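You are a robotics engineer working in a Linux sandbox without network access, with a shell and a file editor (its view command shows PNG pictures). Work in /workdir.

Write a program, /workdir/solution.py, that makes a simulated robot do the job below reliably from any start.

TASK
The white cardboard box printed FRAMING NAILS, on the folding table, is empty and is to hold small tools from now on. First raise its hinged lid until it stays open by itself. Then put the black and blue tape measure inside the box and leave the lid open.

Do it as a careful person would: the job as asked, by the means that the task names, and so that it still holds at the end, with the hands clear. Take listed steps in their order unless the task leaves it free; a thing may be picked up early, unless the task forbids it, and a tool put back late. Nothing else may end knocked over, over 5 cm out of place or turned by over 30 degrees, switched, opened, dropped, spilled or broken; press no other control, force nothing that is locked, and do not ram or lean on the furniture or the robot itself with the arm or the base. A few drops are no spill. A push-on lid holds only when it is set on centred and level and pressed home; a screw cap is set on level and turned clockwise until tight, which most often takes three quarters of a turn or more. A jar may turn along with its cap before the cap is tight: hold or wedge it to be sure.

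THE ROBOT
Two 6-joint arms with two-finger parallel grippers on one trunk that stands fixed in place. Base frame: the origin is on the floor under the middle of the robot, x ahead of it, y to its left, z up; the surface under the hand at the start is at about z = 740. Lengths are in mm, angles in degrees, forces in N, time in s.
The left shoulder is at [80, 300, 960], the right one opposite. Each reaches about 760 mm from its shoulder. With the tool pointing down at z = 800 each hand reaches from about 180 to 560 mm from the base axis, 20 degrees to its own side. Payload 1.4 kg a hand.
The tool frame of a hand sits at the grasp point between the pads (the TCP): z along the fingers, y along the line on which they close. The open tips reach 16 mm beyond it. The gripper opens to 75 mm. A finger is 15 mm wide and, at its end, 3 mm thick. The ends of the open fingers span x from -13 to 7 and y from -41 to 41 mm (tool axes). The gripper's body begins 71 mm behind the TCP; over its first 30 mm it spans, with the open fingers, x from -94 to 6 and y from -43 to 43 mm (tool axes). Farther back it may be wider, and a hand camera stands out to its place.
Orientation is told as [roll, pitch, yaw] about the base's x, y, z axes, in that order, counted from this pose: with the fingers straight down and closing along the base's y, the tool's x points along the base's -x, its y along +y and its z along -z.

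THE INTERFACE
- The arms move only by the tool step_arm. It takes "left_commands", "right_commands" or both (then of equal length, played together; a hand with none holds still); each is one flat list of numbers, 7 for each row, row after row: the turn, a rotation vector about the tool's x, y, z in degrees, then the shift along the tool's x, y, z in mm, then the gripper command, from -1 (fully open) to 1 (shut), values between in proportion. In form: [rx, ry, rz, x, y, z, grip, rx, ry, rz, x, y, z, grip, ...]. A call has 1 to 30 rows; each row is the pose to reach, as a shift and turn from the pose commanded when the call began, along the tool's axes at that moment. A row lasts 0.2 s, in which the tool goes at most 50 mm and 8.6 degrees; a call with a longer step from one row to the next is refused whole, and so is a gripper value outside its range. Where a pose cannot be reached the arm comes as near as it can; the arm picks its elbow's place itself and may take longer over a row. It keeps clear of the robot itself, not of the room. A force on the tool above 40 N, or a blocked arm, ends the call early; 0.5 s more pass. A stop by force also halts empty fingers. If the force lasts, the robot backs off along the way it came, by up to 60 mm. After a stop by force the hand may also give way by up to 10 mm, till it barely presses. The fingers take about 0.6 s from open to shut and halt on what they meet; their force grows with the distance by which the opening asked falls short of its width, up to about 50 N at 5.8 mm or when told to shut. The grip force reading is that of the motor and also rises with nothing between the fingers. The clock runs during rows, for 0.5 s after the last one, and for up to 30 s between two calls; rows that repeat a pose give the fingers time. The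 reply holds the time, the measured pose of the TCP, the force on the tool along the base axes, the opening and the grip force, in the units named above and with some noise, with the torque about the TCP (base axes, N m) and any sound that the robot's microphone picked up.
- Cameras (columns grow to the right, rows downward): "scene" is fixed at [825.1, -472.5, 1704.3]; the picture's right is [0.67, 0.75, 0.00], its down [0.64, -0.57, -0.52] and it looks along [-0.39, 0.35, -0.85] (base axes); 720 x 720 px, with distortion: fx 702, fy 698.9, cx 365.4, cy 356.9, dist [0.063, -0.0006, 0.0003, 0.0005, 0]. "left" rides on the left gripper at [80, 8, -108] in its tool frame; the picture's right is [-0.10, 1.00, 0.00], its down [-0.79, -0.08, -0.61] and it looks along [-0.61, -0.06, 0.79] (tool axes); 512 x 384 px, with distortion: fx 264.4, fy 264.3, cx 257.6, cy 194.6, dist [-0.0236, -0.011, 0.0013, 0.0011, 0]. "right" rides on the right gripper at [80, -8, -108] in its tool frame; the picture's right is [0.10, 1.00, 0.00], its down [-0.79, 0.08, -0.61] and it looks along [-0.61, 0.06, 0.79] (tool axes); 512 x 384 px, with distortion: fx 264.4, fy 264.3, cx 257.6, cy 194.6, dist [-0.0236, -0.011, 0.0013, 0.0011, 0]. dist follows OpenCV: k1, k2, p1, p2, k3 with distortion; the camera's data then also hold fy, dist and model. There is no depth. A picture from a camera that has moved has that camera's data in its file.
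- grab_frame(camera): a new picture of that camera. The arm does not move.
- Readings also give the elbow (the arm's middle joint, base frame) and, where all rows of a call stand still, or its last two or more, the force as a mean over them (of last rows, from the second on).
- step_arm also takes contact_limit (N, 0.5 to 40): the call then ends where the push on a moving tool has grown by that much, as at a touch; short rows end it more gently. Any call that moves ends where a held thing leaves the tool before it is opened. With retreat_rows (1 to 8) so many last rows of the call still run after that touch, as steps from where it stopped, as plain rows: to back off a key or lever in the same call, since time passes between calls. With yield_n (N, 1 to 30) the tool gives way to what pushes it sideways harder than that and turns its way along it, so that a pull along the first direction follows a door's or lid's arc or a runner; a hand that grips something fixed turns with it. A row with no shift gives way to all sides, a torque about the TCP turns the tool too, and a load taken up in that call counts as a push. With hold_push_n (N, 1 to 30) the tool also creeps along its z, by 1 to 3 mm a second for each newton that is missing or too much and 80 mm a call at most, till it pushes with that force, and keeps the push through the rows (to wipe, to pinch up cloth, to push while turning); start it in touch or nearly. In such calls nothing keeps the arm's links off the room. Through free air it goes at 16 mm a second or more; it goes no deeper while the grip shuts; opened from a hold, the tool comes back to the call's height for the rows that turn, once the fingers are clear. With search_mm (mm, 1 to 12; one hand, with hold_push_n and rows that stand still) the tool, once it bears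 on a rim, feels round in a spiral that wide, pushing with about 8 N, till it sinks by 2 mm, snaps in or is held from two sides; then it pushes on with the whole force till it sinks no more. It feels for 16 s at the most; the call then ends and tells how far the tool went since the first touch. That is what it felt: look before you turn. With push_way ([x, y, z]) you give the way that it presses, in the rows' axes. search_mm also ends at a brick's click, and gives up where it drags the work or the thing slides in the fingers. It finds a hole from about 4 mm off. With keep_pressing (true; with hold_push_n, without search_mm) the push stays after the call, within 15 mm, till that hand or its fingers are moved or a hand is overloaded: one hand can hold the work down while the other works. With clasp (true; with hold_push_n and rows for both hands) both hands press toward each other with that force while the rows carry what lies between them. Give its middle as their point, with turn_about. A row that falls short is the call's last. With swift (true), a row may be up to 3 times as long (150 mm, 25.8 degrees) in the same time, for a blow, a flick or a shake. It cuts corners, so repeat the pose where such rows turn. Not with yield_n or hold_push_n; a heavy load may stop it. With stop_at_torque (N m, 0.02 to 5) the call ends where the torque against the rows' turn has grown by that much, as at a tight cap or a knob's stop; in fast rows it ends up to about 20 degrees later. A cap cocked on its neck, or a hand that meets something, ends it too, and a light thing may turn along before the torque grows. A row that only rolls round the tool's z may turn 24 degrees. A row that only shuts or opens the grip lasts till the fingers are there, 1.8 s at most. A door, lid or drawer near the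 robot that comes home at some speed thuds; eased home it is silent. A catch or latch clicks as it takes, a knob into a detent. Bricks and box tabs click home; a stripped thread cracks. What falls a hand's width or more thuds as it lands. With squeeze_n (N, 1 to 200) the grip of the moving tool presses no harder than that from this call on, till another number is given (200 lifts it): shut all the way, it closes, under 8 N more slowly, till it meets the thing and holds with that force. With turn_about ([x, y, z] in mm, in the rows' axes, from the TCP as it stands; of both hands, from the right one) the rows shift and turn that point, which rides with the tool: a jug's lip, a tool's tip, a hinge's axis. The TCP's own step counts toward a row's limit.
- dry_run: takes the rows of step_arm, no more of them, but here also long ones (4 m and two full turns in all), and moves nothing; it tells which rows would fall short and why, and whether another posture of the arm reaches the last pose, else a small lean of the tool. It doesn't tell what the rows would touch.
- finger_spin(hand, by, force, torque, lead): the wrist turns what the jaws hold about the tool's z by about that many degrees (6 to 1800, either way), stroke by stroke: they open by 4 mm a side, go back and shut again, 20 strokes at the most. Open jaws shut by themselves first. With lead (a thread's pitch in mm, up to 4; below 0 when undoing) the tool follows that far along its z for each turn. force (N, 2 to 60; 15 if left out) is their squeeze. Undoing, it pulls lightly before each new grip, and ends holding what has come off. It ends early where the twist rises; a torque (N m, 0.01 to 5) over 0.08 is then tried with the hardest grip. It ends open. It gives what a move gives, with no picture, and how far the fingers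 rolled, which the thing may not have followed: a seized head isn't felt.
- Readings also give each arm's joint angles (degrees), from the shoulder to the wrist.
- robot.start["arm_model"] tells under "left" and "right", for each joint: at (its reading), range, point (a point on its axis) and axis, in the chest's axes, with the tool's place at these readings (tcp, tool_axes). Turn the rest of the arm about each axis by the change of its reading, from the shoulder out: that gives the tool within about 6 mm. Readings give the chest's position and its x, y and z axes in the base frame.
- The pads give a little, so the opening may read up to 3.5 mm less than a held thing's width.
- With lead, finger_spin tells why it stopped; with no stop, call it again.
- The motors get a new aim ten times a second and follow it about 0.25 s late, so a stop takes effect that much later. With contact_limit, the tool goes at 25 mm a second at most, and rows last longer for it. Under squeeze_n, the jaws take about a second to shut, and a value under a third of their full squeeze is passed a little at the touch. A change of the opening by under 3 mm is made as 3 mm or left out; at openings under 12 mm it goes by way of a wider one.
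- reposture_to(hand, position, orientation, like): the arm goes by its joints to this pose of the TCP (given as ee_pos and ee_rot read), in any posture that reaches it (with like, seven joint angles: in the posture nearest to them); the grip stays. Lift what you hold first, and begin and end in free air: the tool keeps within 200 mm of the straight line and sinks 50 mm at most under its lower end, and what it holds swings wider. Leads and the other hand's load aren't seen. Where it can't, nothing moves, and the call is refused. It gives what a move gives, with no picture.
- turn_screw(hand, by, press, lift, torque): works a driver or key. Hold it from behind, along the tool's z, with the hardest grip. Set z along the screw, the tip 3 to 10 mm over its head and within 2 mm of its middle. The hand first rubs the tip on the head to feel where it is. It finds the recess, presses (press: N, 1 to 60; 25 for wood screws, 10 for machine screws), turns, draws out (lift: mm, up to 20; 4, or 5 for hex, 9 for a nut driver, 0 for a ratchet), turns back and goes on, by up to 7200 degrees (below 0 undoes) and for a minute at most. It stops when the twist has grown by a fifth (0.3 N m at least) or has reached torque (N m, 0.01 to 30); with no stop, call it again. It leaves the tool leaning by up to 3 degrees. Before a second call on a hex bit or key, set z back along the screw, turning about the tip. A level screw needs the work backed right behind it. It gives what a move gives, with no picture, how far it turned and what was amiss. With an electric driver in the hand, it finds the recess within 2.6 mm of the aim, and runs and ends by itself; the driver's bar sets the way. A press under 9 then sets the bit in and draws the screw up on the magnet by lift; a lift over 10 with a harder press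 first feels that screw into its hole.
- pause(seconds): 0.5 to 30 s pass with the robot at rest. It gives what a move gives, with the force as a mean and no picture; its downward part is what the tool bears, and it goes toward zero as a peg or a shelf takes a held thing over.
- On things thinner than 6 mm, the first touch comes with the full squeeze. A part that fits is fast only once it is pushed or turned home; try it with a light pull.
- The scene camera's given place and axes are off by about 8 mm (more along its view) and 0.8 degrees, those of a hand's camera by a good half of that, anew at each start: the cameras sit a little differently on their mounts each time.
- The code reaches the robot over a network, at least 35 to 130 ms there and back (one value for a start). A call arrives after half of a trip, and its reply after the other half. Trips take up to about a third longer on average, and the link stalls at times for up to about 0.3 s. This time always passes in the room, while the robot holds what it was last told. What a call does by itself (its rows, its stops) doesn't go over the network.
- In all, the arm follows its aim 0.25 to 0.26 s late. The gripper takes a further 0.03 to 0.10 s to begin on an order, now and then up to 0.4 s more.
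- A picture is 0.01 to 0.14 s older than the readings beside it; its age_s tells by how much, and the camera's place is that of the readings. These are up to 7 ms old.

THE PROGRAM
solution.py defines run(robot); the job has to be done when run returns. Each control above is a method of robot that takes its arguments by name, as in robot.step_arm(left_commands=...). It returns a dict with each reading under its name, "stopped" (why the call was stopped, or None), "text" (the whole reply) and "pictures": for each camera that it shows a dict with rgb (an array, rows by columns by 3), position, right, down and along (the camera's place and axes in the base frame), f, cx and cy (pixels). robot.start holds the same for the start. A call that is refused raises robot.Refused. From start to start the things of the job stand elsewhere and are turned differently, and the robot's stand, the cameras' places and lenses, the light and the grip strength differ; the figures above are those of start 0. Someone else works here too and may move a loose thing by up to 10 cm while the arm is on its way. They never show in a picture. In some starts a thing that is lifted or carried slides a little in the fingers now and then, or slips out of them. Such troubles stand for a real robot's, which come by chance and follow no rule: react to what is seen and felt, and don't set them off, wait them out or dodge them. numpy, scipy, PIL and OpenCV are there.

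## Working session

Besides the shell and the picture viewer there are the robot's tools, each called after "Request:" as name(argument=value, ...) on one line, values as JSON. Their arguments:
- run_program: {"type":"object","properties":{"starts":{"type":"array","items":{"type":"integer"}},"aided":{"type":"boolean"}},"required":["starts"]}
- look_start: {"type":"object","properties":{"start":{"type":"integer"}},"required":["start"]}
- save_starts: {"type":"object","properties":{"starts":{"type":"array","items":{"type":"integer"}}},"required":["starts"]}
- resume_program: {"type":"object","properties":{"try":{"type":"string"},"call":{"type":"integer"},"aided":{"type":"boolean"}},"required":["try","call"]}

Start 0 reads:
time: 0.0
left_ee_pos: [397.9, 299.4, 885.9]
left_ee_rot: [0.3, -0.3, -0.6]
left_force: [0.8, 1.1, 0.3]
left_ft_torque: [0.02, 0.01, -0.01]
left_opening: 75.0
left_grip_force: 0.2
left_joint angles: [0.3, 26.7, 0.0, 93.1, 60.0, 90.3, -0.3]
left_elbow: [197.9, 298.9, 1195.9]
right_ee_pos: [399.1, -298.4, 884.6]
right_ee_rot: [0.4, -0.5, 0.3]
right_force: [-0.1, -1.1, 0.3]
right_ft_torque: [-0.02, -0.03, 0.0]
right_opening: 75.0
right_grip_force: 0.1
right_joint angles: [0.1, 26.7, 0.0, 93.3, 59.5, 89.6, -0.3]
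right_elbow: [199.0, -300.0, 1196.0]
chest position: [0.1, -0.2, 959.9]
chest axes: [[1.0, 0.0, 0.0], [0.0, 1.0, 0.0], [0.0, 0.0, 1.0]]
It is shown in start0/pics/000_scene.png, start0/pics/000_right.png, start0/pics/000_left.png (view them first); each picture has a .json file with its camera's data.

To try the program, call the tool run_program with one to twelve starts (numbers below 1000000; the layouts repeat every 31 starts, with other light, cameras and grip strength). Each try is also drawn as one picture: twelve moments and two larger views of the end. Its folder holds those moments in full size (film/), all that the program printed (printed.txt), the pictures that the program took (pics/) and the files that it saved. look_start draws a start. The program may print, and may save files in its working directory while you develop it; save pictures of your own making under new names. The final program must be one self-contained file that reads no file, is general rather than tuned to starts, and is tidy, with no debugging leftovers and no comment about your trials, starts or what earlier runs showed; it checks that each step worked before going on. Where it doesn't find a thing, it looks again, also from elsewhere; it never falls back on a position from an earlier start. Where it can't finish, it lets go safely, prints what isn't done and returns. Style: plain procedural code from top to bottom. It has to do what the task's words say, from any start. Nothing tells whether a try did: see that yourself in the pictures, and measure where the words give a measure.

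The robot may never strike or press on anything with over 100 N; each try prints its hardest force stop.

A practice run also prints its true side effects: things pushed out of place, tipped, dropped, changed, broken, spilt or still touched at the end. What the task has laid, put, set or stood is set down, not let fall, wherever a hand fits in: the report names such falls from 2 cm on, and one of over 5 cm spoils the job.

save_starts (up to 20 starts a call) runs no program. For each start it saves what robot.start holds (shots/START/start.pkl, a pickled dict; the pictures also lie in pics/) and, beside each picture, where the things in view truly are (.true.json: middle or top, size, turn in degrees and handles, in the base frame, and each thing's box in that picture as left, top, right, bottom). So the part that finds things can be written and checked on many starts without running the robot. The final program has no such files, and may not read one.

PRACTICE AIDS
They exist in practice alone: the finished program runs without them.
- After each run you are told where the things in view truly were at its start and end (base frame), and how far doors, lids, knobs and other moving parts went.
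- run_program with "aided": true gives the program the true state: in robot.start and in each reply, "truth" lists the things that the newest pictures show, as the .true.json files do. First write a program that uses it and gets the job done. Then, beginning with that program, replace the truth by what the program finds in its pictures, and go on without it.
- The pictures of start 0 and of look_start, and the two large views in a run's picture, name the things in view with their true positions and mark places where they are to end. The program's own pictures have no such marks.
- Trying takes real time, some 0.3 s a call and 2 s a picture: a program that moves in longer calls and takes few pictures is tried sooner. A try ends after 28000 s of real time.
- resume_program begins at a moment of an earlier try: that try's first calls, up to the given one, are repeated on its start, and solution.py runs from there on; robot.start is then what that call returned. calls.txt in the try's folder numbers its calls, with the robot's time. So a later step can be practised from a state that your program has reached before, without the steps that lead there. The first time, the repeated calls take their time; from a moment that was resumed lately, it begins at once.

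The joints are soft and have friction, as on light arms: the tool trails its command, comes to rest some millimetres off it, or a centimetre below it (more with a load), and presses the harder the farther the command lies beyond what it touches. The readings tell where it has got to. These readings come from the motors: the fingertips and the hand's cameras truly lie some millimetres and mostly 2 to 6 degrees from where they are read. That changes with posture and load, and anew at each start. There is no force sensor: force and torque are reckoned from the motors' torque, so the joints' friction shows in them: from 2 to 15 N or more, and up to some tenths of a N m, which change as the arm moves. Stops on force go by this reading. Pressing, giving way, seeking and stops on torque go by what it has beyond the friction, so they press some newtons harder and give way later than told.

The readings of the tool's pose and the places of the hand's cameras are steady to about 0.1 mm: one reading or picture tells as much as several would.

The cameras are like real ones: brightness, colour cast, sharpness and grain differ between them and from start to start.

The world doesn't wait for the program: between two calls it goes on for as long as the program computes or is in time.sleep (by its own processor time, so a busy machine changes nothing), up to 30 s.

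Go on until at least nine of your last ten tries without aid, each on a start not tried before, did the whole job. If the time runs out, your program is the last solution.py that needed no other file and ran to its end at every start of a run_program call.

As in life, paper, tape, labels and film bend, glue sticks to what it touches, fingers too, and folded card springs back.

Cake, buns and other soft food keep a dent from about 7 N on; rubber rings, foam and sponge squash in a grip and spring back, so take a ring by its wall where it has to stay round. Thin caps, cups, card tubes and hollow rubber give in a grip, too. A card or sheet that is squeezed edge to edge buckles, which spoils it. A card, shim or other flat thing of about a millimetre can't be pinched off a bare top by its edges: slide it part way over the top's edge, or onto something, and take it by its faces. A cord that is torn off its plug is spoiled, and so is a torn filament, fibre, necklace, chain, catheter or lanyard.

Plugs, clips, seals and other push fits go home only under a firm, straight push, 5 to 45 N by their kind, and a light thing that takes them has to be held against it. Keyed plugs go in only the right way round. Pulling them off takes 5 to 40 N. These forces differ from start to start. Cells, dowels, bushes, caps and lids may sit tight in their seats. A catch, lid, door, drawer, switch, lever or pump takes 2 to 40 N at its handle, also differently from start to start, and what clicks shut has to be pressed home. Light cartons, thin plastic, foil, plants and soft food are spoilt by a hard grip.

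```bash
cd /workdir; ls -laR . | head -50; cat start0/pics/*.json; nproc; python3 -c "import cv2, scipy, numpy; print(cv2.__version__, scipy.__version__, numpy.__version__)"
```

```text
.:
total 16
drwxr-xr-x  4 agent agent 4096 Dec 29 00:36 .
drwxr-xr-x 22 root  root  4096 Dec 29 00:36 ..
drwxr-xr-x  2 agent agent 4096 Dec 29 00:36 pics
drwxr-xr-x  3 agent agent 4096 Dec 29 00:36 start0

./pics:
total 8
drwxr-xr-x 2 agent agent 4096 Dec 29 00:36 .
drwxr-xr-x 4 agent agent 4096 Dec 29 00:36 ..

./start0:
total 12
drwxr-xr-x 3 agent agent 4096 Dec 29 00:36 .
drwxr-xr-x 4 agent agent 4096 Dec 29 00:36 ..
drwxr-xr-x 2 agent agent 4096 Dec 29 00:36 pics

./start0/pics:
total 1228
drwxr-xr-x 2 agent agent   4096 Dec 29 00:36 .
drwxr-xr-x 3 agent agent   4096 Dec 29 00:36 ..
-rw-r--r-- 1 agent agent    272 Jan  1  1970 000_left.json
-rw-r--r-- 1 agent agent 292328 Jan  1  1970 000_left.png
-rw-r--r-- 1 agent agent    272 Jan  1  1970 000_right.json
-rw-r--r-- 1 agent agent 264436 Jan  1  1970 000_right.png
-rw-r--r-- 1 agent agent    272 Jan  1  1970 000_scene.json
-rw-r--r-- 1 agent agent 674975 Jan  1  1970 000_scene.png
{"position": [317.7, 307.9, 993.5], "right": [0.109, 0.994, 0.0057], "down": [0.7831, -0.0894, 0.6154], "along": [0.6123, -0.0626, -0.7881], "f": 264.4, "cx": 257.6, "cy": 194.6, "fy": 264.3, "dist": [-0.0236, -0.011, 0.0013, 0.0011, 0], "model": "radial", "age_s": 0.034}{"position": [318.8, -308.6, 992.8], "right": [-0.1016, 0.9948, 0.006], "down": [0.7806, 0.076, 0.6204], "along": [0.6168, 0.0678, -0.7843], "f": 264.4, "cx": 257.6, "cy": 194.6, "fy": 264.3, "dist": [-0.0236, -0.011, 0.0013, 0.0011, 0], "model": "radial", "age_s": 0.023}{"position": [825.1, -472.5, 1704.3], "right": [0.6664, 0.7456, 0.0], "down": [0.6366, -0.5689, -0.5207], "along": [-0.3883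, 0.347, -0.8537], "f": 702.0, "cx": 365.4, "cy": 356.9, "fy": 698.9, "dist": [0.063, -0.0006, 0.0003, 0.0005, 0], "model": "radial", "age_s": 0.068}2
4.12.0 1.16.1 2.3.5
```

View /workdir/start0/pics/000_scene.png

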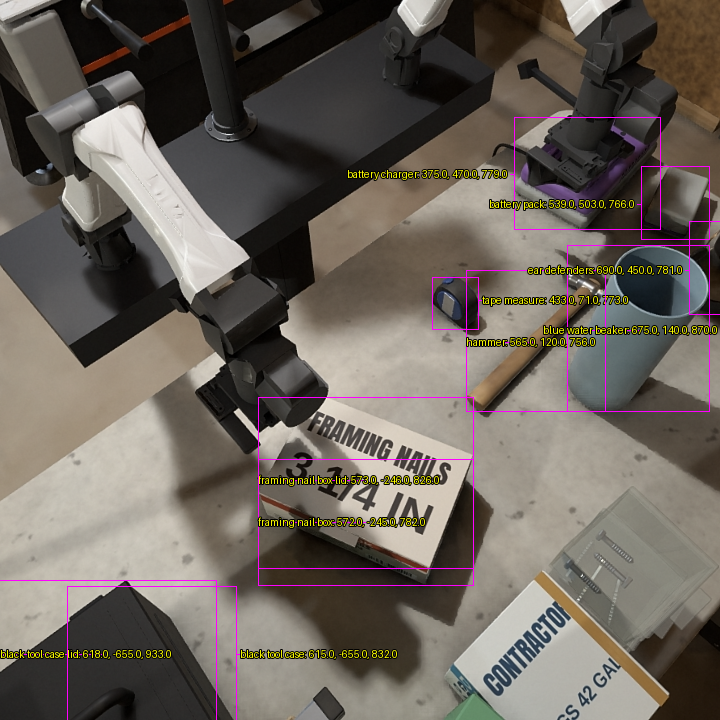

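View /workdir/start0/pics/000_right.png

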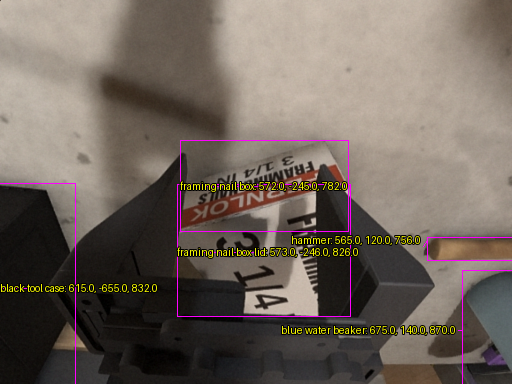

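View /workdir/start0/pics/000_left.png

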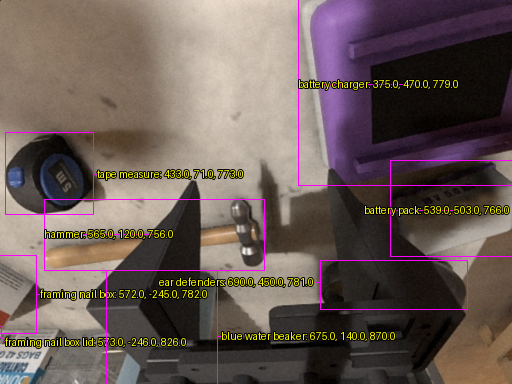

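Request:
save_starts(starts=[0,1,2,3,4,5,6,7,8,9,10,11,12,13,14,15,16,17,18,19])

```text
shots/0: start.pkl, pics/000_scene.true.json, pics/000_right.true.json, pics/000_left.true.json
shots/1: start.pkl, pics/000_scene.true.json, pics/000_right.true.json, pics/000_left.true.json
shots/2: start.pkl, pics/000_scene.true.json, pics/000_right.true.json, pics/000_left.true.json
shots/3: start.pkl, pics/000_scene.true.json, pics/000_right.true.json, pics/000_left.true.json
shots/4: start.pkl, pics/000_scene.true.json, pics/000_right.true.json, pics/000_left.true.json
shots/5: start.pkl, pics/000_scene.true.json, pics/000_right.true.json, pics/000_left.true.json
shots/6: start.pkl, pics/000_scene.true.json, pics/000_right.true.json, pics/000_left.true.json
shots/7: start.pkl, pics/000_scene.true.json, pics/000_right.true.json, pics/000_left.true.json
shots/8: start.pkl, pics/000_scene.true.json, pics/000_right.true.json, pics/000_left.true.json
shots/9: start.pkl, pics/000_scene.true.json, pics/000_right.true.json, pics/000_left.true.json
shots/10: start.pkl, pics/000_scene.true.json, pics/000_right.true.json, pics/000_left.true.json
shots/11: start.pkl, pics/000_scene.true.json, pics/000_right.true.json, pics/000_left.true.json
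shots/12: start.pkl, pics/000_scene.true.json, pics/000_right.true.json, pics/000_left.true.json
shots/13: start.pkl, pics/000_scene.true.json, pics/000_right.true.json, pics/000_left.true.json
shots/14: start.pkl, pics/000_scene.true.json, pics/000_right.true.json, pics/000_left.true.json
shots/15: start.pkl, pics/000_scene.true.json, pics/000_right.true.json, pics/000_left.true.json
shots/16: start.pkl, pics/000_scene.true.json, pics/000_right.true.json, pics/000_left.true.json
shots/17: start.pkl, pics/000_scene.true.json, pics/000_right.true.json, pics/000_left.true.json
shots/18: start.pkl, pics/000_scene.true.json, pics/000_right.true.json, pics/000_left.true.json
shots/19: start.pkl, pics/000_scene.true.json, pics/000_right.true.json, pics/000_left.true.json
```

Request:
save_starts(starts=[20,21,22,23,24,25,26,27,28,29,30])

```text
shots/20: start.pkl, pics/000_scene.true.json, pics/000_right.true.json, pics/000_left.true.json
shots/21: start.pkl, pics/000_scene.true.json, pics/000_right.true.json, pics/000_left.true.json
shots/22: start.pkl, pics/000_scene.true.json, pics/000_right.true.json, pics/000_left.true.json
shots/23: start.pkl, pics/000_scene.true.json, pics/000_right.true.json, pics/000_left.true.json
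shots/24: start.pkl, pics/000_scene.true.json, pics/000_right.true.json, pics/000_left.true.json
shots/25: start.pkl, pics/000_scene.true.json, pics/000_right.true.json, pics/000_left.true.json
shots/26: start.pkl, pics/000_scene.true.json, pics/000_right.true.json, pics/000_left.true.json
shots/27: start.pkl, pics/000_scene.true.json, pics/000_right.true.json, pics/000_left.true.json
shots/28: start.pkl, pics/000_scene.true.json, pics/000_right.true.json, pics/000_left.true.json
shots/29: start.pkl, pics/000_scene.true.json, pics/000_right.true.json, pics/000_left.true.json
shots/30: start.pkl, pics/000_scene.true.json, pics/000_right.true.json, pics/000_left.true.json
```

```bash
cd /workdir; ls -R shots/0; cat shots/0/pics/000_scene.true.json; echo; python3 -c "
import pickle
d=pickle.load(open('shots/0/start.pkl','rb'))
for k,v in d.items():
    if k=='pictures':
        for c,p in v.items(): print(c,{kk:(vv if kk!='rgb' else vv.shape) for kk,vv in p.items()})
    else: print(k,':',v)
"
```

```text
shots/0:
pics
start.pkl

shots/0/pics:
000_left.json
000_left.png
000_left.true.json
000_right.json
000_right.png
000_right.true.json
000_scene.json
000_scene.png
000_scene.true.json
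{"time_s": 0.0, "things": [{"name": "framing nail box lid", "centre": [573.0, -246.0, 826.0], "handles": [[608.0, -325.0, 826.0]], "moves": "turns", "axis": [-0.91, -0.41, 0.0], "pivot": [539.0, -172.0, 825.0], "now": -0.0, "shut_open": [0.0, 125.0], "box": [258, 397, 473, 568]}, {"name": "tape measure", "centre": [433.0, 71.0, 773.0], "size": [72.0, 32.0, 67.0], "yaw": -180.0, "tilt": 1, "foot_top_z": [740.0, 807.0], "box": [432, 277, 478, 329]}, {"name": "battery charger", "centre": [375.0, 470.0, 779.0], "size": [250.0, 150.0, 78.0], "yaw": 98.0, "tilt": 0, "foot_top_z": [740.0, 818.0], "box": [514, 117, 660, 229]}, {"name": "framing nail box", "centre": [572.0, -245.0, 782.0], "size": [235.0, 160.0, 85.0], "yaw": 24.0, "tilt": 0, "foot_top_z": [740.0, 825.0], "box": [258, 459, 473, 585]}, {"name": "hammer", "centre": [565.0, 120.0, 756.0], "size": [310.0, 106.0, 31.0], "yaw": 94.0, "tilt": 0, "foot_top_z": [740.0, 771.0], "handles": [[570.0, 50.0, 753.0]], "box": [466, 270, 605, 411]}, {"name": "battery pack", "centre": [539.0, 503.0, 766.0], "size": [110.0, 72.0, 52.0], "yaw": 110.0, "tilt": 0, "foot_top_z": [740.0, 792.0], "box": [641, 166, 709, 239]}, {"name": "blue water beaker", "centre": [675.0, 140.0, 870.0], "size": [110.0, 107.0, 260.0], "yaw": 90.0, "tilt": 0, "foot_top_z": [740.0, 1000.0], "box": [567, 245, 709, 411]}, {"name": "ear defenders", "centre": [690.0, 450.0, 781.0], "size": [126.0, 191.0, 82.0], "yaw": 170.0, "tilt": 0, "foot_top_z": [740.0, 822.0], "handles": [[674.0, 362.0, 757.0]], "box": [689, 221, 733, 314]}, {"name": "black tool case lid", "centre": [618.0, -655.0, 933.0], "handles": [[729.0, -661.0, 931.0]], "moves": "turns", "axis": [-0.05, -1.0, 0.0], "pivot": [513.0, -650.0, 928.0], "now": -0.0, "shut_open": [0.0, 115.0], "box": [-7, 580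, 216, 728]}, {"name": "black tool case", "centre": [615.0, -655.0, 832.0], "size": [220.0, 200.0, 185.0], "yaw": 87.0, "tilt": 0, "foot_top_z": [740.0, 925.0], "box": [67, 586, 236, 726]}]}
stopped : None
text : time: 0.0
left_ee_pos: [397.9, 299.4, 885.9]
left_ee_rot: [0.3, -0.3, -0.6]
left_force: [0.8, 1.1, 0.3]
left_ft_torque: [0.02, 0.01, -0.01]
left_opening: 75.0
left_grip_force: 0.2
left_joint angles: [0.3, 26.7, 0.0, 93.1, 60.0, 90.3, -0.3]
left_elbow: [197.9, 298.9, 1195.9]
right_ee_pos: [399.1, -298.4, 884.6]
right_ee_rot: [0.4, -0.5, 0.3]
right_force: [-0.1, -1.1, 0.3]
right_ft_torque: [-0.02, -0.03, 0.0]
right_opening: 75.0
right_grip_force: 0.1
right_joint angles: [0.1, 26.7, 0.0, 93.3, 59.5, 89.6, -0.3]
right_elbow: [199.0, -300.0, 1196.0]
chest position: [0.1, -0.2, 959.9]
chest axes: [[1.0, 0.0, 0.0], [0.0, 1.0, 0.0], [0.0, 0.0, 1.0]]
time : 0.0
left_ee_pos : [397.9, 299.4, 885.9]
left_ee_rot : [0.3, -0.3, -0.6]
left_force : [0.8, 1.1, 0.3]
left_ft_torque : [0.02, 0.01, -0.01]
left_opening : 75.0
left_grip_force : 0.2
left_joint angles : [0.3, 26.7, 0.0, 93.1, 60.0, 90.3, -0.3]
left_elbow : [197.9, 298.9, 1195.9]
right_ee_pos : [399.1, -298.4, 884.6]
right_ee_rot : [0.4, -0.5, 0.3]
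right_force : [-0.1, -1.1, 0.3]
right_ft_torque : [-0.02, -0.03, 0.0]
right_opening : 75.0
right_grip_force : 0.1
right_joint angles : [0.1, 26.7, 0.0, 93.3, 59.5, 89.6, -0.3]
right_elbow : [199.0, -300.0, 1196.0]
chest position : [0.1, -0.2, 959.9]
chest axes : [[1.0, 0.0, 0.0], [0.0, 1.0, 0.0], [0.0, 0.0, 1.0]]
scene {'position': array([ 825.1, -472.5, 1704.3]), 'right': array([0.6664, 0.7456, 0.    ]), 'down': array([ 0.6366, -0.5689, -0.5207]), 'along': array([-0.3883,  0.347 , -0.8537]), 'f': 702.0, 'cx': 365.4, 'cy': 356.9, 'fy': 698.9, 'dist': array([ 0.063 , -0.0006,  0.0003,  0.0005,  0.    ]), 'model': 'radial', 'age_s': 0.068, 'rgb': (720, 720, 3)}
right {'position': array([ 318.8, -308.6,  992.8]), 'right': array([-0.1016,  0.9948,  0.006 ]), 'down': array([0.7806, 0.076 , 0.6204]), 'along': array([ 0.6168,  0.0678, -0.7843]), 'f': 264.4, 'cx': 257.6, 'cy': 194.6, 'fy': 264.3, 'dist': array([-0.0236, -0.011 ,  0.0013,  0.0011,  0.    ]), 'model': 'radial', 'age_s': 0.023, 'rgb': (384, 512, 3)}
left {'position': array([317.7, 307.9, 993.5]), 'right': array([0.109 , 0.994 , 0.0057]), 'down': array([ 0.7831, -0.0894,  0.6154]), 'along': array([ 0.6123, -0.0626, -0.7881]), 'f': 264.4, 'cx': 257.6, 'cy': 194.6, 'fy': 264.3, 'dist': array([-0.0236, -0.011 ,  0.0013,  0.0011,  0.    ]), 'model': 'radial', 'age_s': 0.034, 'rgb': (384, 512, 3)}
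arm_model : {'left': {'at': [0.29, 26.66, 0.0, 93.11, 59.98, 90.31, -0.27], 'range': [[-148.0, 173.0], [-88.0, 118.0], [0.0, 0.0], [2.0, 175.0], [-88.0, 88.0], [2.0, 178.0], [-118.0, 118.0]], 'point': [[60.0, 300.0, -40.9], [80.0, 299.9, 0.0], [80.0, 299.9, 0.0], [198.4, 299.3, 235.9], [440.9, 298.0, 166.4], [480.7, 297.8, 92.6], [441.4, 298.2, 57.1]], 'axis': [[0.0, 0.0, -1.0], [0.0051, 1.0, 0.0], [0.0, 0.0, 0.0], [0.0051, 1.0, 0.0], [0.0051, 1.0, 0.0], [1.0, -0.0051, 0.0044], [-0.0044, -0.0055, 1.0]], 'slides': [False, False, False, False, False, False, False], 'tcp': [398.0, 299.4, -74.1], 'tool_axes': [[-0.9999, 0.0099, -0.0044], [0.0099, 0.9999, 0.0055], [0.0044, 0.0055, -1.0]]}, 'right': {'at': [0.06, 26.7, 0.0, 93.28, 59.49, 89.59, -0.26], 'range': [[-148.0, 173.0], [-88.0, 118.0], [0.0, 0.0], [2.0, 175.0], [-88.0, 88.0], [2.0, 178.0], [-118.0, 118.0]], 'point': [[60.0, -300.0, -40.9], [80.0, -300.0, 0.0], [80.0, -300.0, 0.0], [198.6, -299.8, 235.9], [440.8, -299.6, 165.4], [481.0, -299.5, 91.8], [441.8, -299.3, 56.1]], 'axis': [[0.0, 0.0, 1.0], [-0.0011, 1.0, 0.0], [0.0, 0.0, 0.0], [-0.0011, 1.0, 0.0], [-0.0011, 1.0, 0.0], [-1.0, -0.0011, -0.0093], [0.0093, 0.0072, -0.9999]], 'slides': [False, False, False, False, False, False, False], 'tcp': [399.0, -298.6, -75.3], 'tool_axes': [[-0.9999, -0.0056, -0.0093], [-0.0057, 1.0, 0.0071], [0.0093, 0.0072, -0.9999]]}}
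```

```bash
cd /workdir; mkdir -p dev; cat > dev/summ.py <<'E'
import pickle, json, numpy as np
from PIL import Image, ImageDraw
for s in range(31):
    d=pickle.load(open(f'shots/{s}/start.pkl','rb'))
    th={}
    for c in ['scene','left','right']:
        for t in json.load(open(f'shots/{s}/pics/000_{c}.true.json'))['things']:
            th.setdefault(t['name'],t)
    b=th.get('framing nail box'); l=th.get('framing nail box lid'); t=th.get('tape measure')
    print(s,'box',b['centre'],b['size'],b['yaw'],'| piv',l['pivot'],l['axis'],l['handles'],l['shut_open'],'| tape',t['centre'],t['size'],t['yaw'],t['tilt'],'| cam',d['pictures']['scene']['position'],d['left_ee_pos'],d['right_ee_pos'])
for k in range(4):
    W=Image.new('RGB',(1920,1280 if k<5 else 640))
    for i in range(6):
        pass
ims=[Image.open(f'shots/{s}/pics/000_scene.png').convert('RGB') for s in range(31)]
for k in range(3):
    W=Image.new('RGB',(1920,1440))
    for i in range(12):
        s=k*12+i
        if s>=31: break
        im=Image.fromarray(pickle.load(open(f'shots/{s}/start.pkl','rb'))['pictures']['scene']['rgb']).resize((480,480))
        ImageDraw.Draw(im).text((5,5),str(s),fill=(255,255,0))
        W.paste(im,((i%4)*480,(i//4)*480))
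    W.save(f'dev/sheet{k}.png')
E
python3 dev/summ.py
```

```text
0 box [572.0, -245.0, 782.0] [235.0, 160.0, 85.0] 24.0 | piv [539.0, -172.0, 825.0] [-0.91, -0.41, 0.0] [[608.0, -325.0, 826.0]] [0.0, 125.0] | tape [433.0, 71.0, 773.0] [72.0, 32.0, 67.0] -180.0 1 | cam [ 825.1 -472.5 1704.3] [397.9, 299.4, 885.9] [399.1, -298.4, 884.6]
1 box [625.0, -175.0, 782.0] [235.0, 160.0, 85.0] -65.0 | piv [697.0, -141.0, 825.0] [-0.43, 0.9, 0.0] [[545.0, -213.0, 826.0]] [0.0, 125.0] | tape [378.0, 191.0, 773.0] [72.0, 32.0, 67.0] -2.0 1 | cam [ 879.4 -440.1 1683.3] [398.3, 299.2, 884.6] [397.2, -300.0, 884.2]
2 box [465.0, -206.0, 782.0] [235.0, 160.0, 85.0] -81.0 | piv [544.0, -194.0, 825.0] [-0.15, 0.99, 0.0] [[378.0, -220.0, 826.0]] [0.0, 125.0] | tape [447.0, 116.0, 773.0] [72.0, 32.0, 67.0] -150.0 1 | cam [1093.1   63.9 1482.1] [396.6, 299.2, 889.6] [395.1, -300.9, 884.3]
3 box [457.0, -203.0, 782.0] [235.0, 160.0, 85.0] 8.0 | piv [446.0, -124.0, 825.0] [-0.99, -0.13, 0.0] [[469.0, -290.0, 826.0]] [0.0, 125.0] | tape [241.0, 88.0, 773.0] [72.0, 32.0, 67.0] 74.0 1 | cam [1331.1  387.9 1592.5] [395.5, 299.6, 887.0] [394.0, -302.6, 884.5]
4 box [606.0, -223.0, 782.0] [235.0, 160.0, 85.0] -56.0 | piv [673.0, -179.0, 825.0] [-0.55, 0.83, 0.0] [[533.0, -272.0, 826.0]] [0.0, 125.0] | tape [397.0, 203.0, 773.0] [72.0, 32.0, 67.0] -154.0 1 | cam [1176.6  -91.1 1571.4] [397.0, 300.3, 884.8] [397.2, -302.5, 884.5]
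5 box [374.0, -246.0, 782.0] [235.0, 160.0, 85.0] -24.0 | piv [407.0, -173.0, 825.0] [-0.91, 0.41, 0.0] [[338.0, -326.0, 826.0]] [0.0, 125.0] | tape [448.0, 91.0, 773.0] [72.0, 32.0, 67.0] -37.0 1 | cam [  88.7 -801.8 1942. ] [397.9, 300.1, 885.5] [397.3, -302.6, 884.5]
6 box [539.0, -156.0, 782.0] [235.0, 160.0, 85.0] 49.0 | piv [478.0, -104.0, 825.0] [-0.65, -0.76, 0.0] [[606.0, -214.0, 826.0]] [0.0, 125.0] | tape [390.0, 203.0, 773.0] [72.0, 32.0, 67.0] 49.0 1 | cam [ 925.7  566.  1459.2] [397.4, 301.0, 885.1] [397.3, -300.4, 884.7]
7 box [470.0, -197.0, 782.0] [235.0, 160.0, 85.0] -176.0 | piv [476.0, -277.0, 825.0] [1.0, 0.07, 0.0] [[464.0, -109.0, 826.0]] [0.0, 125.0] | tape [406.0, 123.0, 773.0] [72.0, 32.0, 67.0] -95.0 1 | cam [ 883.9  512.5 1422.3] [397.3, 300.0, 885.3] [398.4, -300.2, 884.5]
8 box [585.0, -222.0, 782.0] [235.0, 160.0, 85.0] 180.0 | piv [585.0, -302.0, 825.0] [1.0, -0.01, 0.0] [[585.0, -134.0, 826.0]] [0.0, 125.0] | tape [344.0, 1.0, 773.0] [72.0, 32.0, 67.0] 66.0 1 | cam [ 796.  -648.7 2007.4] [399.5, 299.6, 884.7] [396.7, -297.9, 883.1]Traceback (most recent call last):
  File "/workdir/dev/summ.py", line 10, in <module>
    print(s,'box',b['centre'],b['size'],b['yaw'],'| piv',l['pivot'],l['axis'],l['handles'],l['shut_open'],'| tape',t['centre'],t['size'],t['yaw'],t['tilt'],'| cam',d['pictures']['scene']['position'],d['left_ee_pos'],d['right_ee_pos'])
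                  ~^^^^^^^^^^
TypeError: 'NoneType' object is not subscriptable
```

```bash
cd /workdir; cat > dev/summ.py <<'E'
import pickle, json, numpy as np
from PIL import Image, ImageDraw
names=set()
for s in range(31):
    d=pickle.load(open(f'shots/{s}/start.pkl','rb'))
    th={}
    for c in ['scene','left','right']:
        for t in json.load(open(f'shots/{s}/pics/000_{c}.true.json'))['things']:
            th.setdefault(t['name'],t); names.add(t['name'])
    b=th.get('framing nail box',{}); l=th.get('framing nail box lid',{}); t=th.get('tape measure',{})
    print(s,'box',b.get('centre'),b.get('yaw'),'| piv',l.get('pivot'),l.get('handles'),'| tape',t.get('centre'),t.get('size'),t.get('yaw'),t.get('tilt'),'| cam',d['pictures']['scene']['position'],d['pictures']['scene']['f'],d['chest position'])
print(names)
for k in range(3):
    W=Image.new('RGB',(1920,1440))
    for i in range(12):
        s=k*12+i
        if s>=31: break
        im=Image.fromarray(pickle.load(open(f'shots/{s}/start.pkl','rb'))['pictures']['scene']['rgb']).resize((480,480))
        ImageDraw.Draw(im).text((5,5),str(s),fill=(255,255,0))
        W.paste(im,((i%4)*480,(i//4)*480))
    W.save(f'dev/sheet{k}.png')
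E
python3 dev/summ.py
```

```text
0 box [572.0, -245.0, 782.0] 24.0 | piv [539.0, -172.0, 825.0] [[608.0, -325.0, 826.0]] | tape [433.0, 71.0, 773.0] [72.0, 32.0, 67.0] -180.0 1 | cam [ 825.1 -472.5 1704.3] 702.0 [0.1, -0.2, 959.9]
1 box [625.0, -175.0, 782.0] -65.0 | piv [697.0, -141.0, 825.0] [[545.0, -213.0, 826.0]] | tape [378.0, 191.0, 773.0] [72.0, 32.0, 67.0] -2.0 1 | cam [ 879.4 -440.1 1683.3] 695.9 [0.1, -0.1, 960.0]
2 box [465.0, -206.0, 782.0] -81.0 | piv [544.0, -194.0, 825.0] [[378.0, -220.0, 826.0]] | tape [447.0, 116.0, 773.0] [72.0, 32.0, 67.0] -150.0 1 | cam [1093.1   63.9 1482.1] 941.7 [-0.2, 0.1, 959.9]
3 box [457.0, -203.0, 782.0] 8.0 | piv [446.0, -124.0, 825.0] [[469.0, -290.0, 826.0]] | tape [241.0, 88.0, 773.0] [72.0, 32.0, 67.0] 74.0 1 | cam [1331.1  387.9 1592.5] 962.0 [0.1, -0.0, 959.9]
4 box [606.0, -223.0, 782.0] -56.0 | piv [673.0, -179.0, 825.0] [[533.0, -272.0, 826.0]] | tape [397.0, 203.0, 773.0] [72.0, 32.0, 67.0] -154.0 1 | cam [1176.6  -91.1 1571.4] 876.6 [0.1, -0.1, 960.0]
5 box [374.0, -246.0, 782.0] -24.0 | piv [407.0, -173.0, 825.0] [[338.0, -326.0, 826.0]] | tape [448.0, 91.0, 773.0] [72.0, 32.0, 67.0] -37.0 1 | cam [  88.7 -801.8 1942. ] 962.0 [0.2, 0.1, 960.0]
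6 box [539.0, -156.0, 782.0] 49.0 | piv [478.0, -104.0, 825.0] [[606.0, -214.0, 826.0]] | tape [390.0, 203.0, 773.0] [72.0, 32.0, 67.0] 49.0 1 | cam [ 925.7  566.  1459.2] 889.3 [-0.1, -0.1, 960.1]
7 box [470.0, -197.0, 782.0] -176.0 | piv [476.0, -277.0, 825.0] [[464.0, -109.0, 826.0]] | tape [406.0, 123.0, 773.0] [72.0, 32.0, 67.0] -95.0 1 | cam [ 883.9  512.5 1422.3] 875.0 [-0.0, -0.0, 960.1]
8 box [585.0, -222.0, 782.0] 180.0 | piv [585.0, -302.0, 825.0] [[585.0, -134.0, 826.0]] | tape [344.0, 1.0, 773.0] [72.0, 32.0, 67.0] 66.0 1 | cam [ 796.  -648.7 2007.4] 962.0 [0.0, -0.2, 960.0]
9 box None None | piv [505.0, -403.0, 825.0] [[583.0, -254.0, 826.0]] | tape [367.0, -102.0, 773.0] [72.0, 32.0, 67.0] -143.0 1 | cam [ 519.2 -717.8 1763.7] 921.3 [0.0, 0.1, 960.1]
10 box [548.0, -122.0, 782.0] 32.0 | piv [506.0, -54.0, 825.0] [[595.0, -197.0, 826.0]] | tape [296.0, 138.0, 773.0] [72.0, 32.0, 67.0] -53.0 1 | cam [ 761.6 -350.  1726.4] 712.5 [0.1, -0.1, 960.0]
11 box [534.0, -200.0, 782.0] 142.0 | piv [485.0, -263.0, 825.0] [[588.0, -131.0, 826.0]] | tape [431.0, 134.0, 773.0] [72.0, 32.0, 67.0] 43.0 1 | cam [ 728.5 -510.6 1680.9] 744.9 [-0.3, -0.0, 960.1]
12 box [462.0, -252.0, 782.0] 18.0 | piv [437.0, -176.0, 825.0] [[490.0, -335.0, 826.0]] | tape [342.0, 9.0, 773.0] [72.0, 32.0, 67.0] 134.0 1 | cam [1099.   114.8 1494.3] 950.6 [0.0, -0.1, 960.0]
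13 box [474.0, -103.0, 782.0] 3.0 | piv [469.0, -23.0, 825.0] [[479.0, -191.0, 826.0]] | tape [343.0, 59.0, 773.0] [72.0, 32.0, 67.0] -104.0 1 | cam [ 680.8 -371.7 1651.8] 740.3 [0.0, 0.0, 960.1]
14 box [539.0, -189.0, 782.0] -28.0 | piv [577.0, -118.0, 825.0] [[498.0, -267.0, 826.0]] | tape [303.0, 141.0, 773.0] [72.0, 32.0, 67.0] 129.0 1 | cam [ 851.  -240.4 1751.7] 719.7 [0.1, -0.2, 960.1]
15 box [383.0, -262.0, 782.0] -162.0 | piv [408.0, -338.0, 825.0] [[356.0, -178.0, 826.0]] | tape [397.0, -94.0, 773.0] [72.0, 32.0, 67.0] -79.0 1 | cam [ 964.8  324.4 1971.9] 962.0 [-0.0, 0.1, 960.1]
16 box [484.0, 138.0, 782.0] -165.0 | piv [505.0, 61.0, 825.0] [[462.0, 223.0, 826.0]] | tape [224.0, 311.0, 773.0] [72.0, 32.0, 67.0] 93.0 1 | cam [ 842.8 -206.2 1621.5] 871.6 [-0.0, -0.0, 959.9]
17 box [465.0, -184.0, 782.0] 13.0 | piv [446.0, -106.0, 825.0] [[486.0, -270.0, 826.0]] | tape [439.0, 174.0, 773.0] [72.0, 32.0, 67.0] -97.0 1 | cam [ 740.7 -409.4 1662.1] 709.6 [0.1, -0.1, 959.9]
18 box [382.0, -90.0, 782.0] 114.0 | piv [309.0, -122.0, 825.0] [[463.0, -55.0, 826.0]] | tape [372.0, 211.0, 773.0] [72.0, 32.0, 67.0] -160.0 1 | cam [ 726.1 -489.8 1495.6] 715.7 [0.1, 0.1, 960.1]
19 box [427.0, -100.0, 782.0] -22.0 | piv [457.0, -26.0, 825.0] [[393.0, -181.0, 826.0]] | tape [438.0, 155.0, 773.0] [72.0, 32.0, 67.0] 29.0 1 | cam [ 922.9  373.9 1445.5] 931.2 [-0.1, 0.2, 959.9]
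20 box [537.0, -199.0, 782.0] 0.0 | piv [537.0, -119.0, 825.0] [[537.0, -287.0, 826.0]] | tape [455.0, 136.0, 773.0] [72.0, 32.0, 67.0] 70.0 1 | cam [ 645.9 -490.7 1668.9] 776.6 [-0.0, -0.2, 960.1]
21 box [465.0, -126.0, 782.0] 156.0 | piv [433.0, -199.0, 825.0] [[501.0, -45.0, 826.0]] | tape [659.0, 164.0, 773.0] [72.0, 32.0, 67.0] 34.0 1 | cam [1127.3  119.2 1397.6] 730.2 [-0.1, -0.1, 959.9]
22 box [482.0, 147.0, 782.0] 172.0 | piv [471.0, 68.0, 825.0] [[495.0, 234.0, 826.0]] | tape [232.0, 232.0, 773.0] [72.0, 32.0, 67.0] 72.0 1 | cam [1014.8 -198.5 1443.2] 817.8 [-0.2, 0.2, 959.9]
23 box [584.0, -125.0, 782.0] 142.0 | piv [535.0, -188.0, 825.0] [[638.0, -56.0, 826.0]] | tape [436.0, 313.0, 773.0] [72.0, 32.0, 67.0] -82.0 1 | cam [ 602.2 -478.4 1712.1] 766.2 [-0.1, 0.1, 959.9]
24 box [602.0, -164.0, 782.0] -139.0 | piv [655.0, -224.0, 825.0] [[544.0, -98.0, 826.0]] | tape [432.0, 16.0, 773.0] [72.0, 32.0, 67.0] -11.0 1 | cam [ 886.3 -466.  1643.5] 779.0 [0.1, 0.2, 960.0]
25 box [503.0, -182.0, 782.0] -15.0 | piv [524.0, -105.0, 825.0] [[480.0, -267.0, 826.0]] | tape [305.0, 9.0, 773.0] [72.0, 32.0, 67.0] 22.0 1 | cam [1091.9  188.1 1475.5] 962.0 [-0.0, 0.2, 960.2]
26 box [431.0, -193.0, 782.0] 124.0 | piv [364.0, -237.0, 825.0] [[504.0, -144.0, 826.0]] | tape [416.0, 153.0, 773.0] [72.0, 32.0, 67.0] -12.0 1 | cam [ 849.4  141.3 1699.3] 855.1 [-0.0, -0.1, 960.1]
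27 box [470.0, -200.0, 782.0] -155.0 | piv [504.0, -272.0, 825.0] [[432.0, -121.0, 826.0]] | tape [260.0, -3.0, 773.0] [72.0, 32.0, 67.0] -55.0 1 | cam [ 643.8 -466.8 1721.7] 756.2 [-0.1, -0.1, 959.8]
28 box [466.0, -148.0, 782.0] -170.0 | piv [479.0, -227.0, 825.0] [[451.0, -61.0, 826.0]] | tape [435.0, 98.0, 773.0] [72.0, 32.0, 67.0] 33.0 1 | cam [ 931.4  298.3 1546.1] 868.6 [0.0, 0.1, 960.1]
29 box [410.0, -176.0, 782.0] -93.0 | piv [490.0, -180.0, 825.0] [[322.0, -172.0, 826.0]] | tape [440.0, 182.0, 773.0] [72.0, 32.0, 67.0] -10.0 1 | cam [ 980.4 -114.7 1517.3] 870.3 [0.1, 0.1, 960.0]
30 box [521.0, -174.0, 782.0] -92.0 | piv [601.0, -177.0, 825.0] [[433.0, -171.0, 826.0]] | tape [355.0, 162.0, 773.0] [72.0, 32.0, 67.0] -106.0 1 | cam [ 665.2 -499.4 1647.3] 770.8 [-0.0, -0.0, 959.8]
{'black tool case lid', 'spirit level', 'battery charger', 'ear defenders', 'long lag screw tub', 'blue water beaker', 'level rest block', 'three-inch lag screw', 'long lag screw tub lid', 'hammer', 'framing nail box', 'contractor bag box', 'battery pack', 'black tool case', 'two-inch lag screw', 'short lag screw tub lid', 'short lag screw tub', 'tape measure', 'framing nail box lid'}
```

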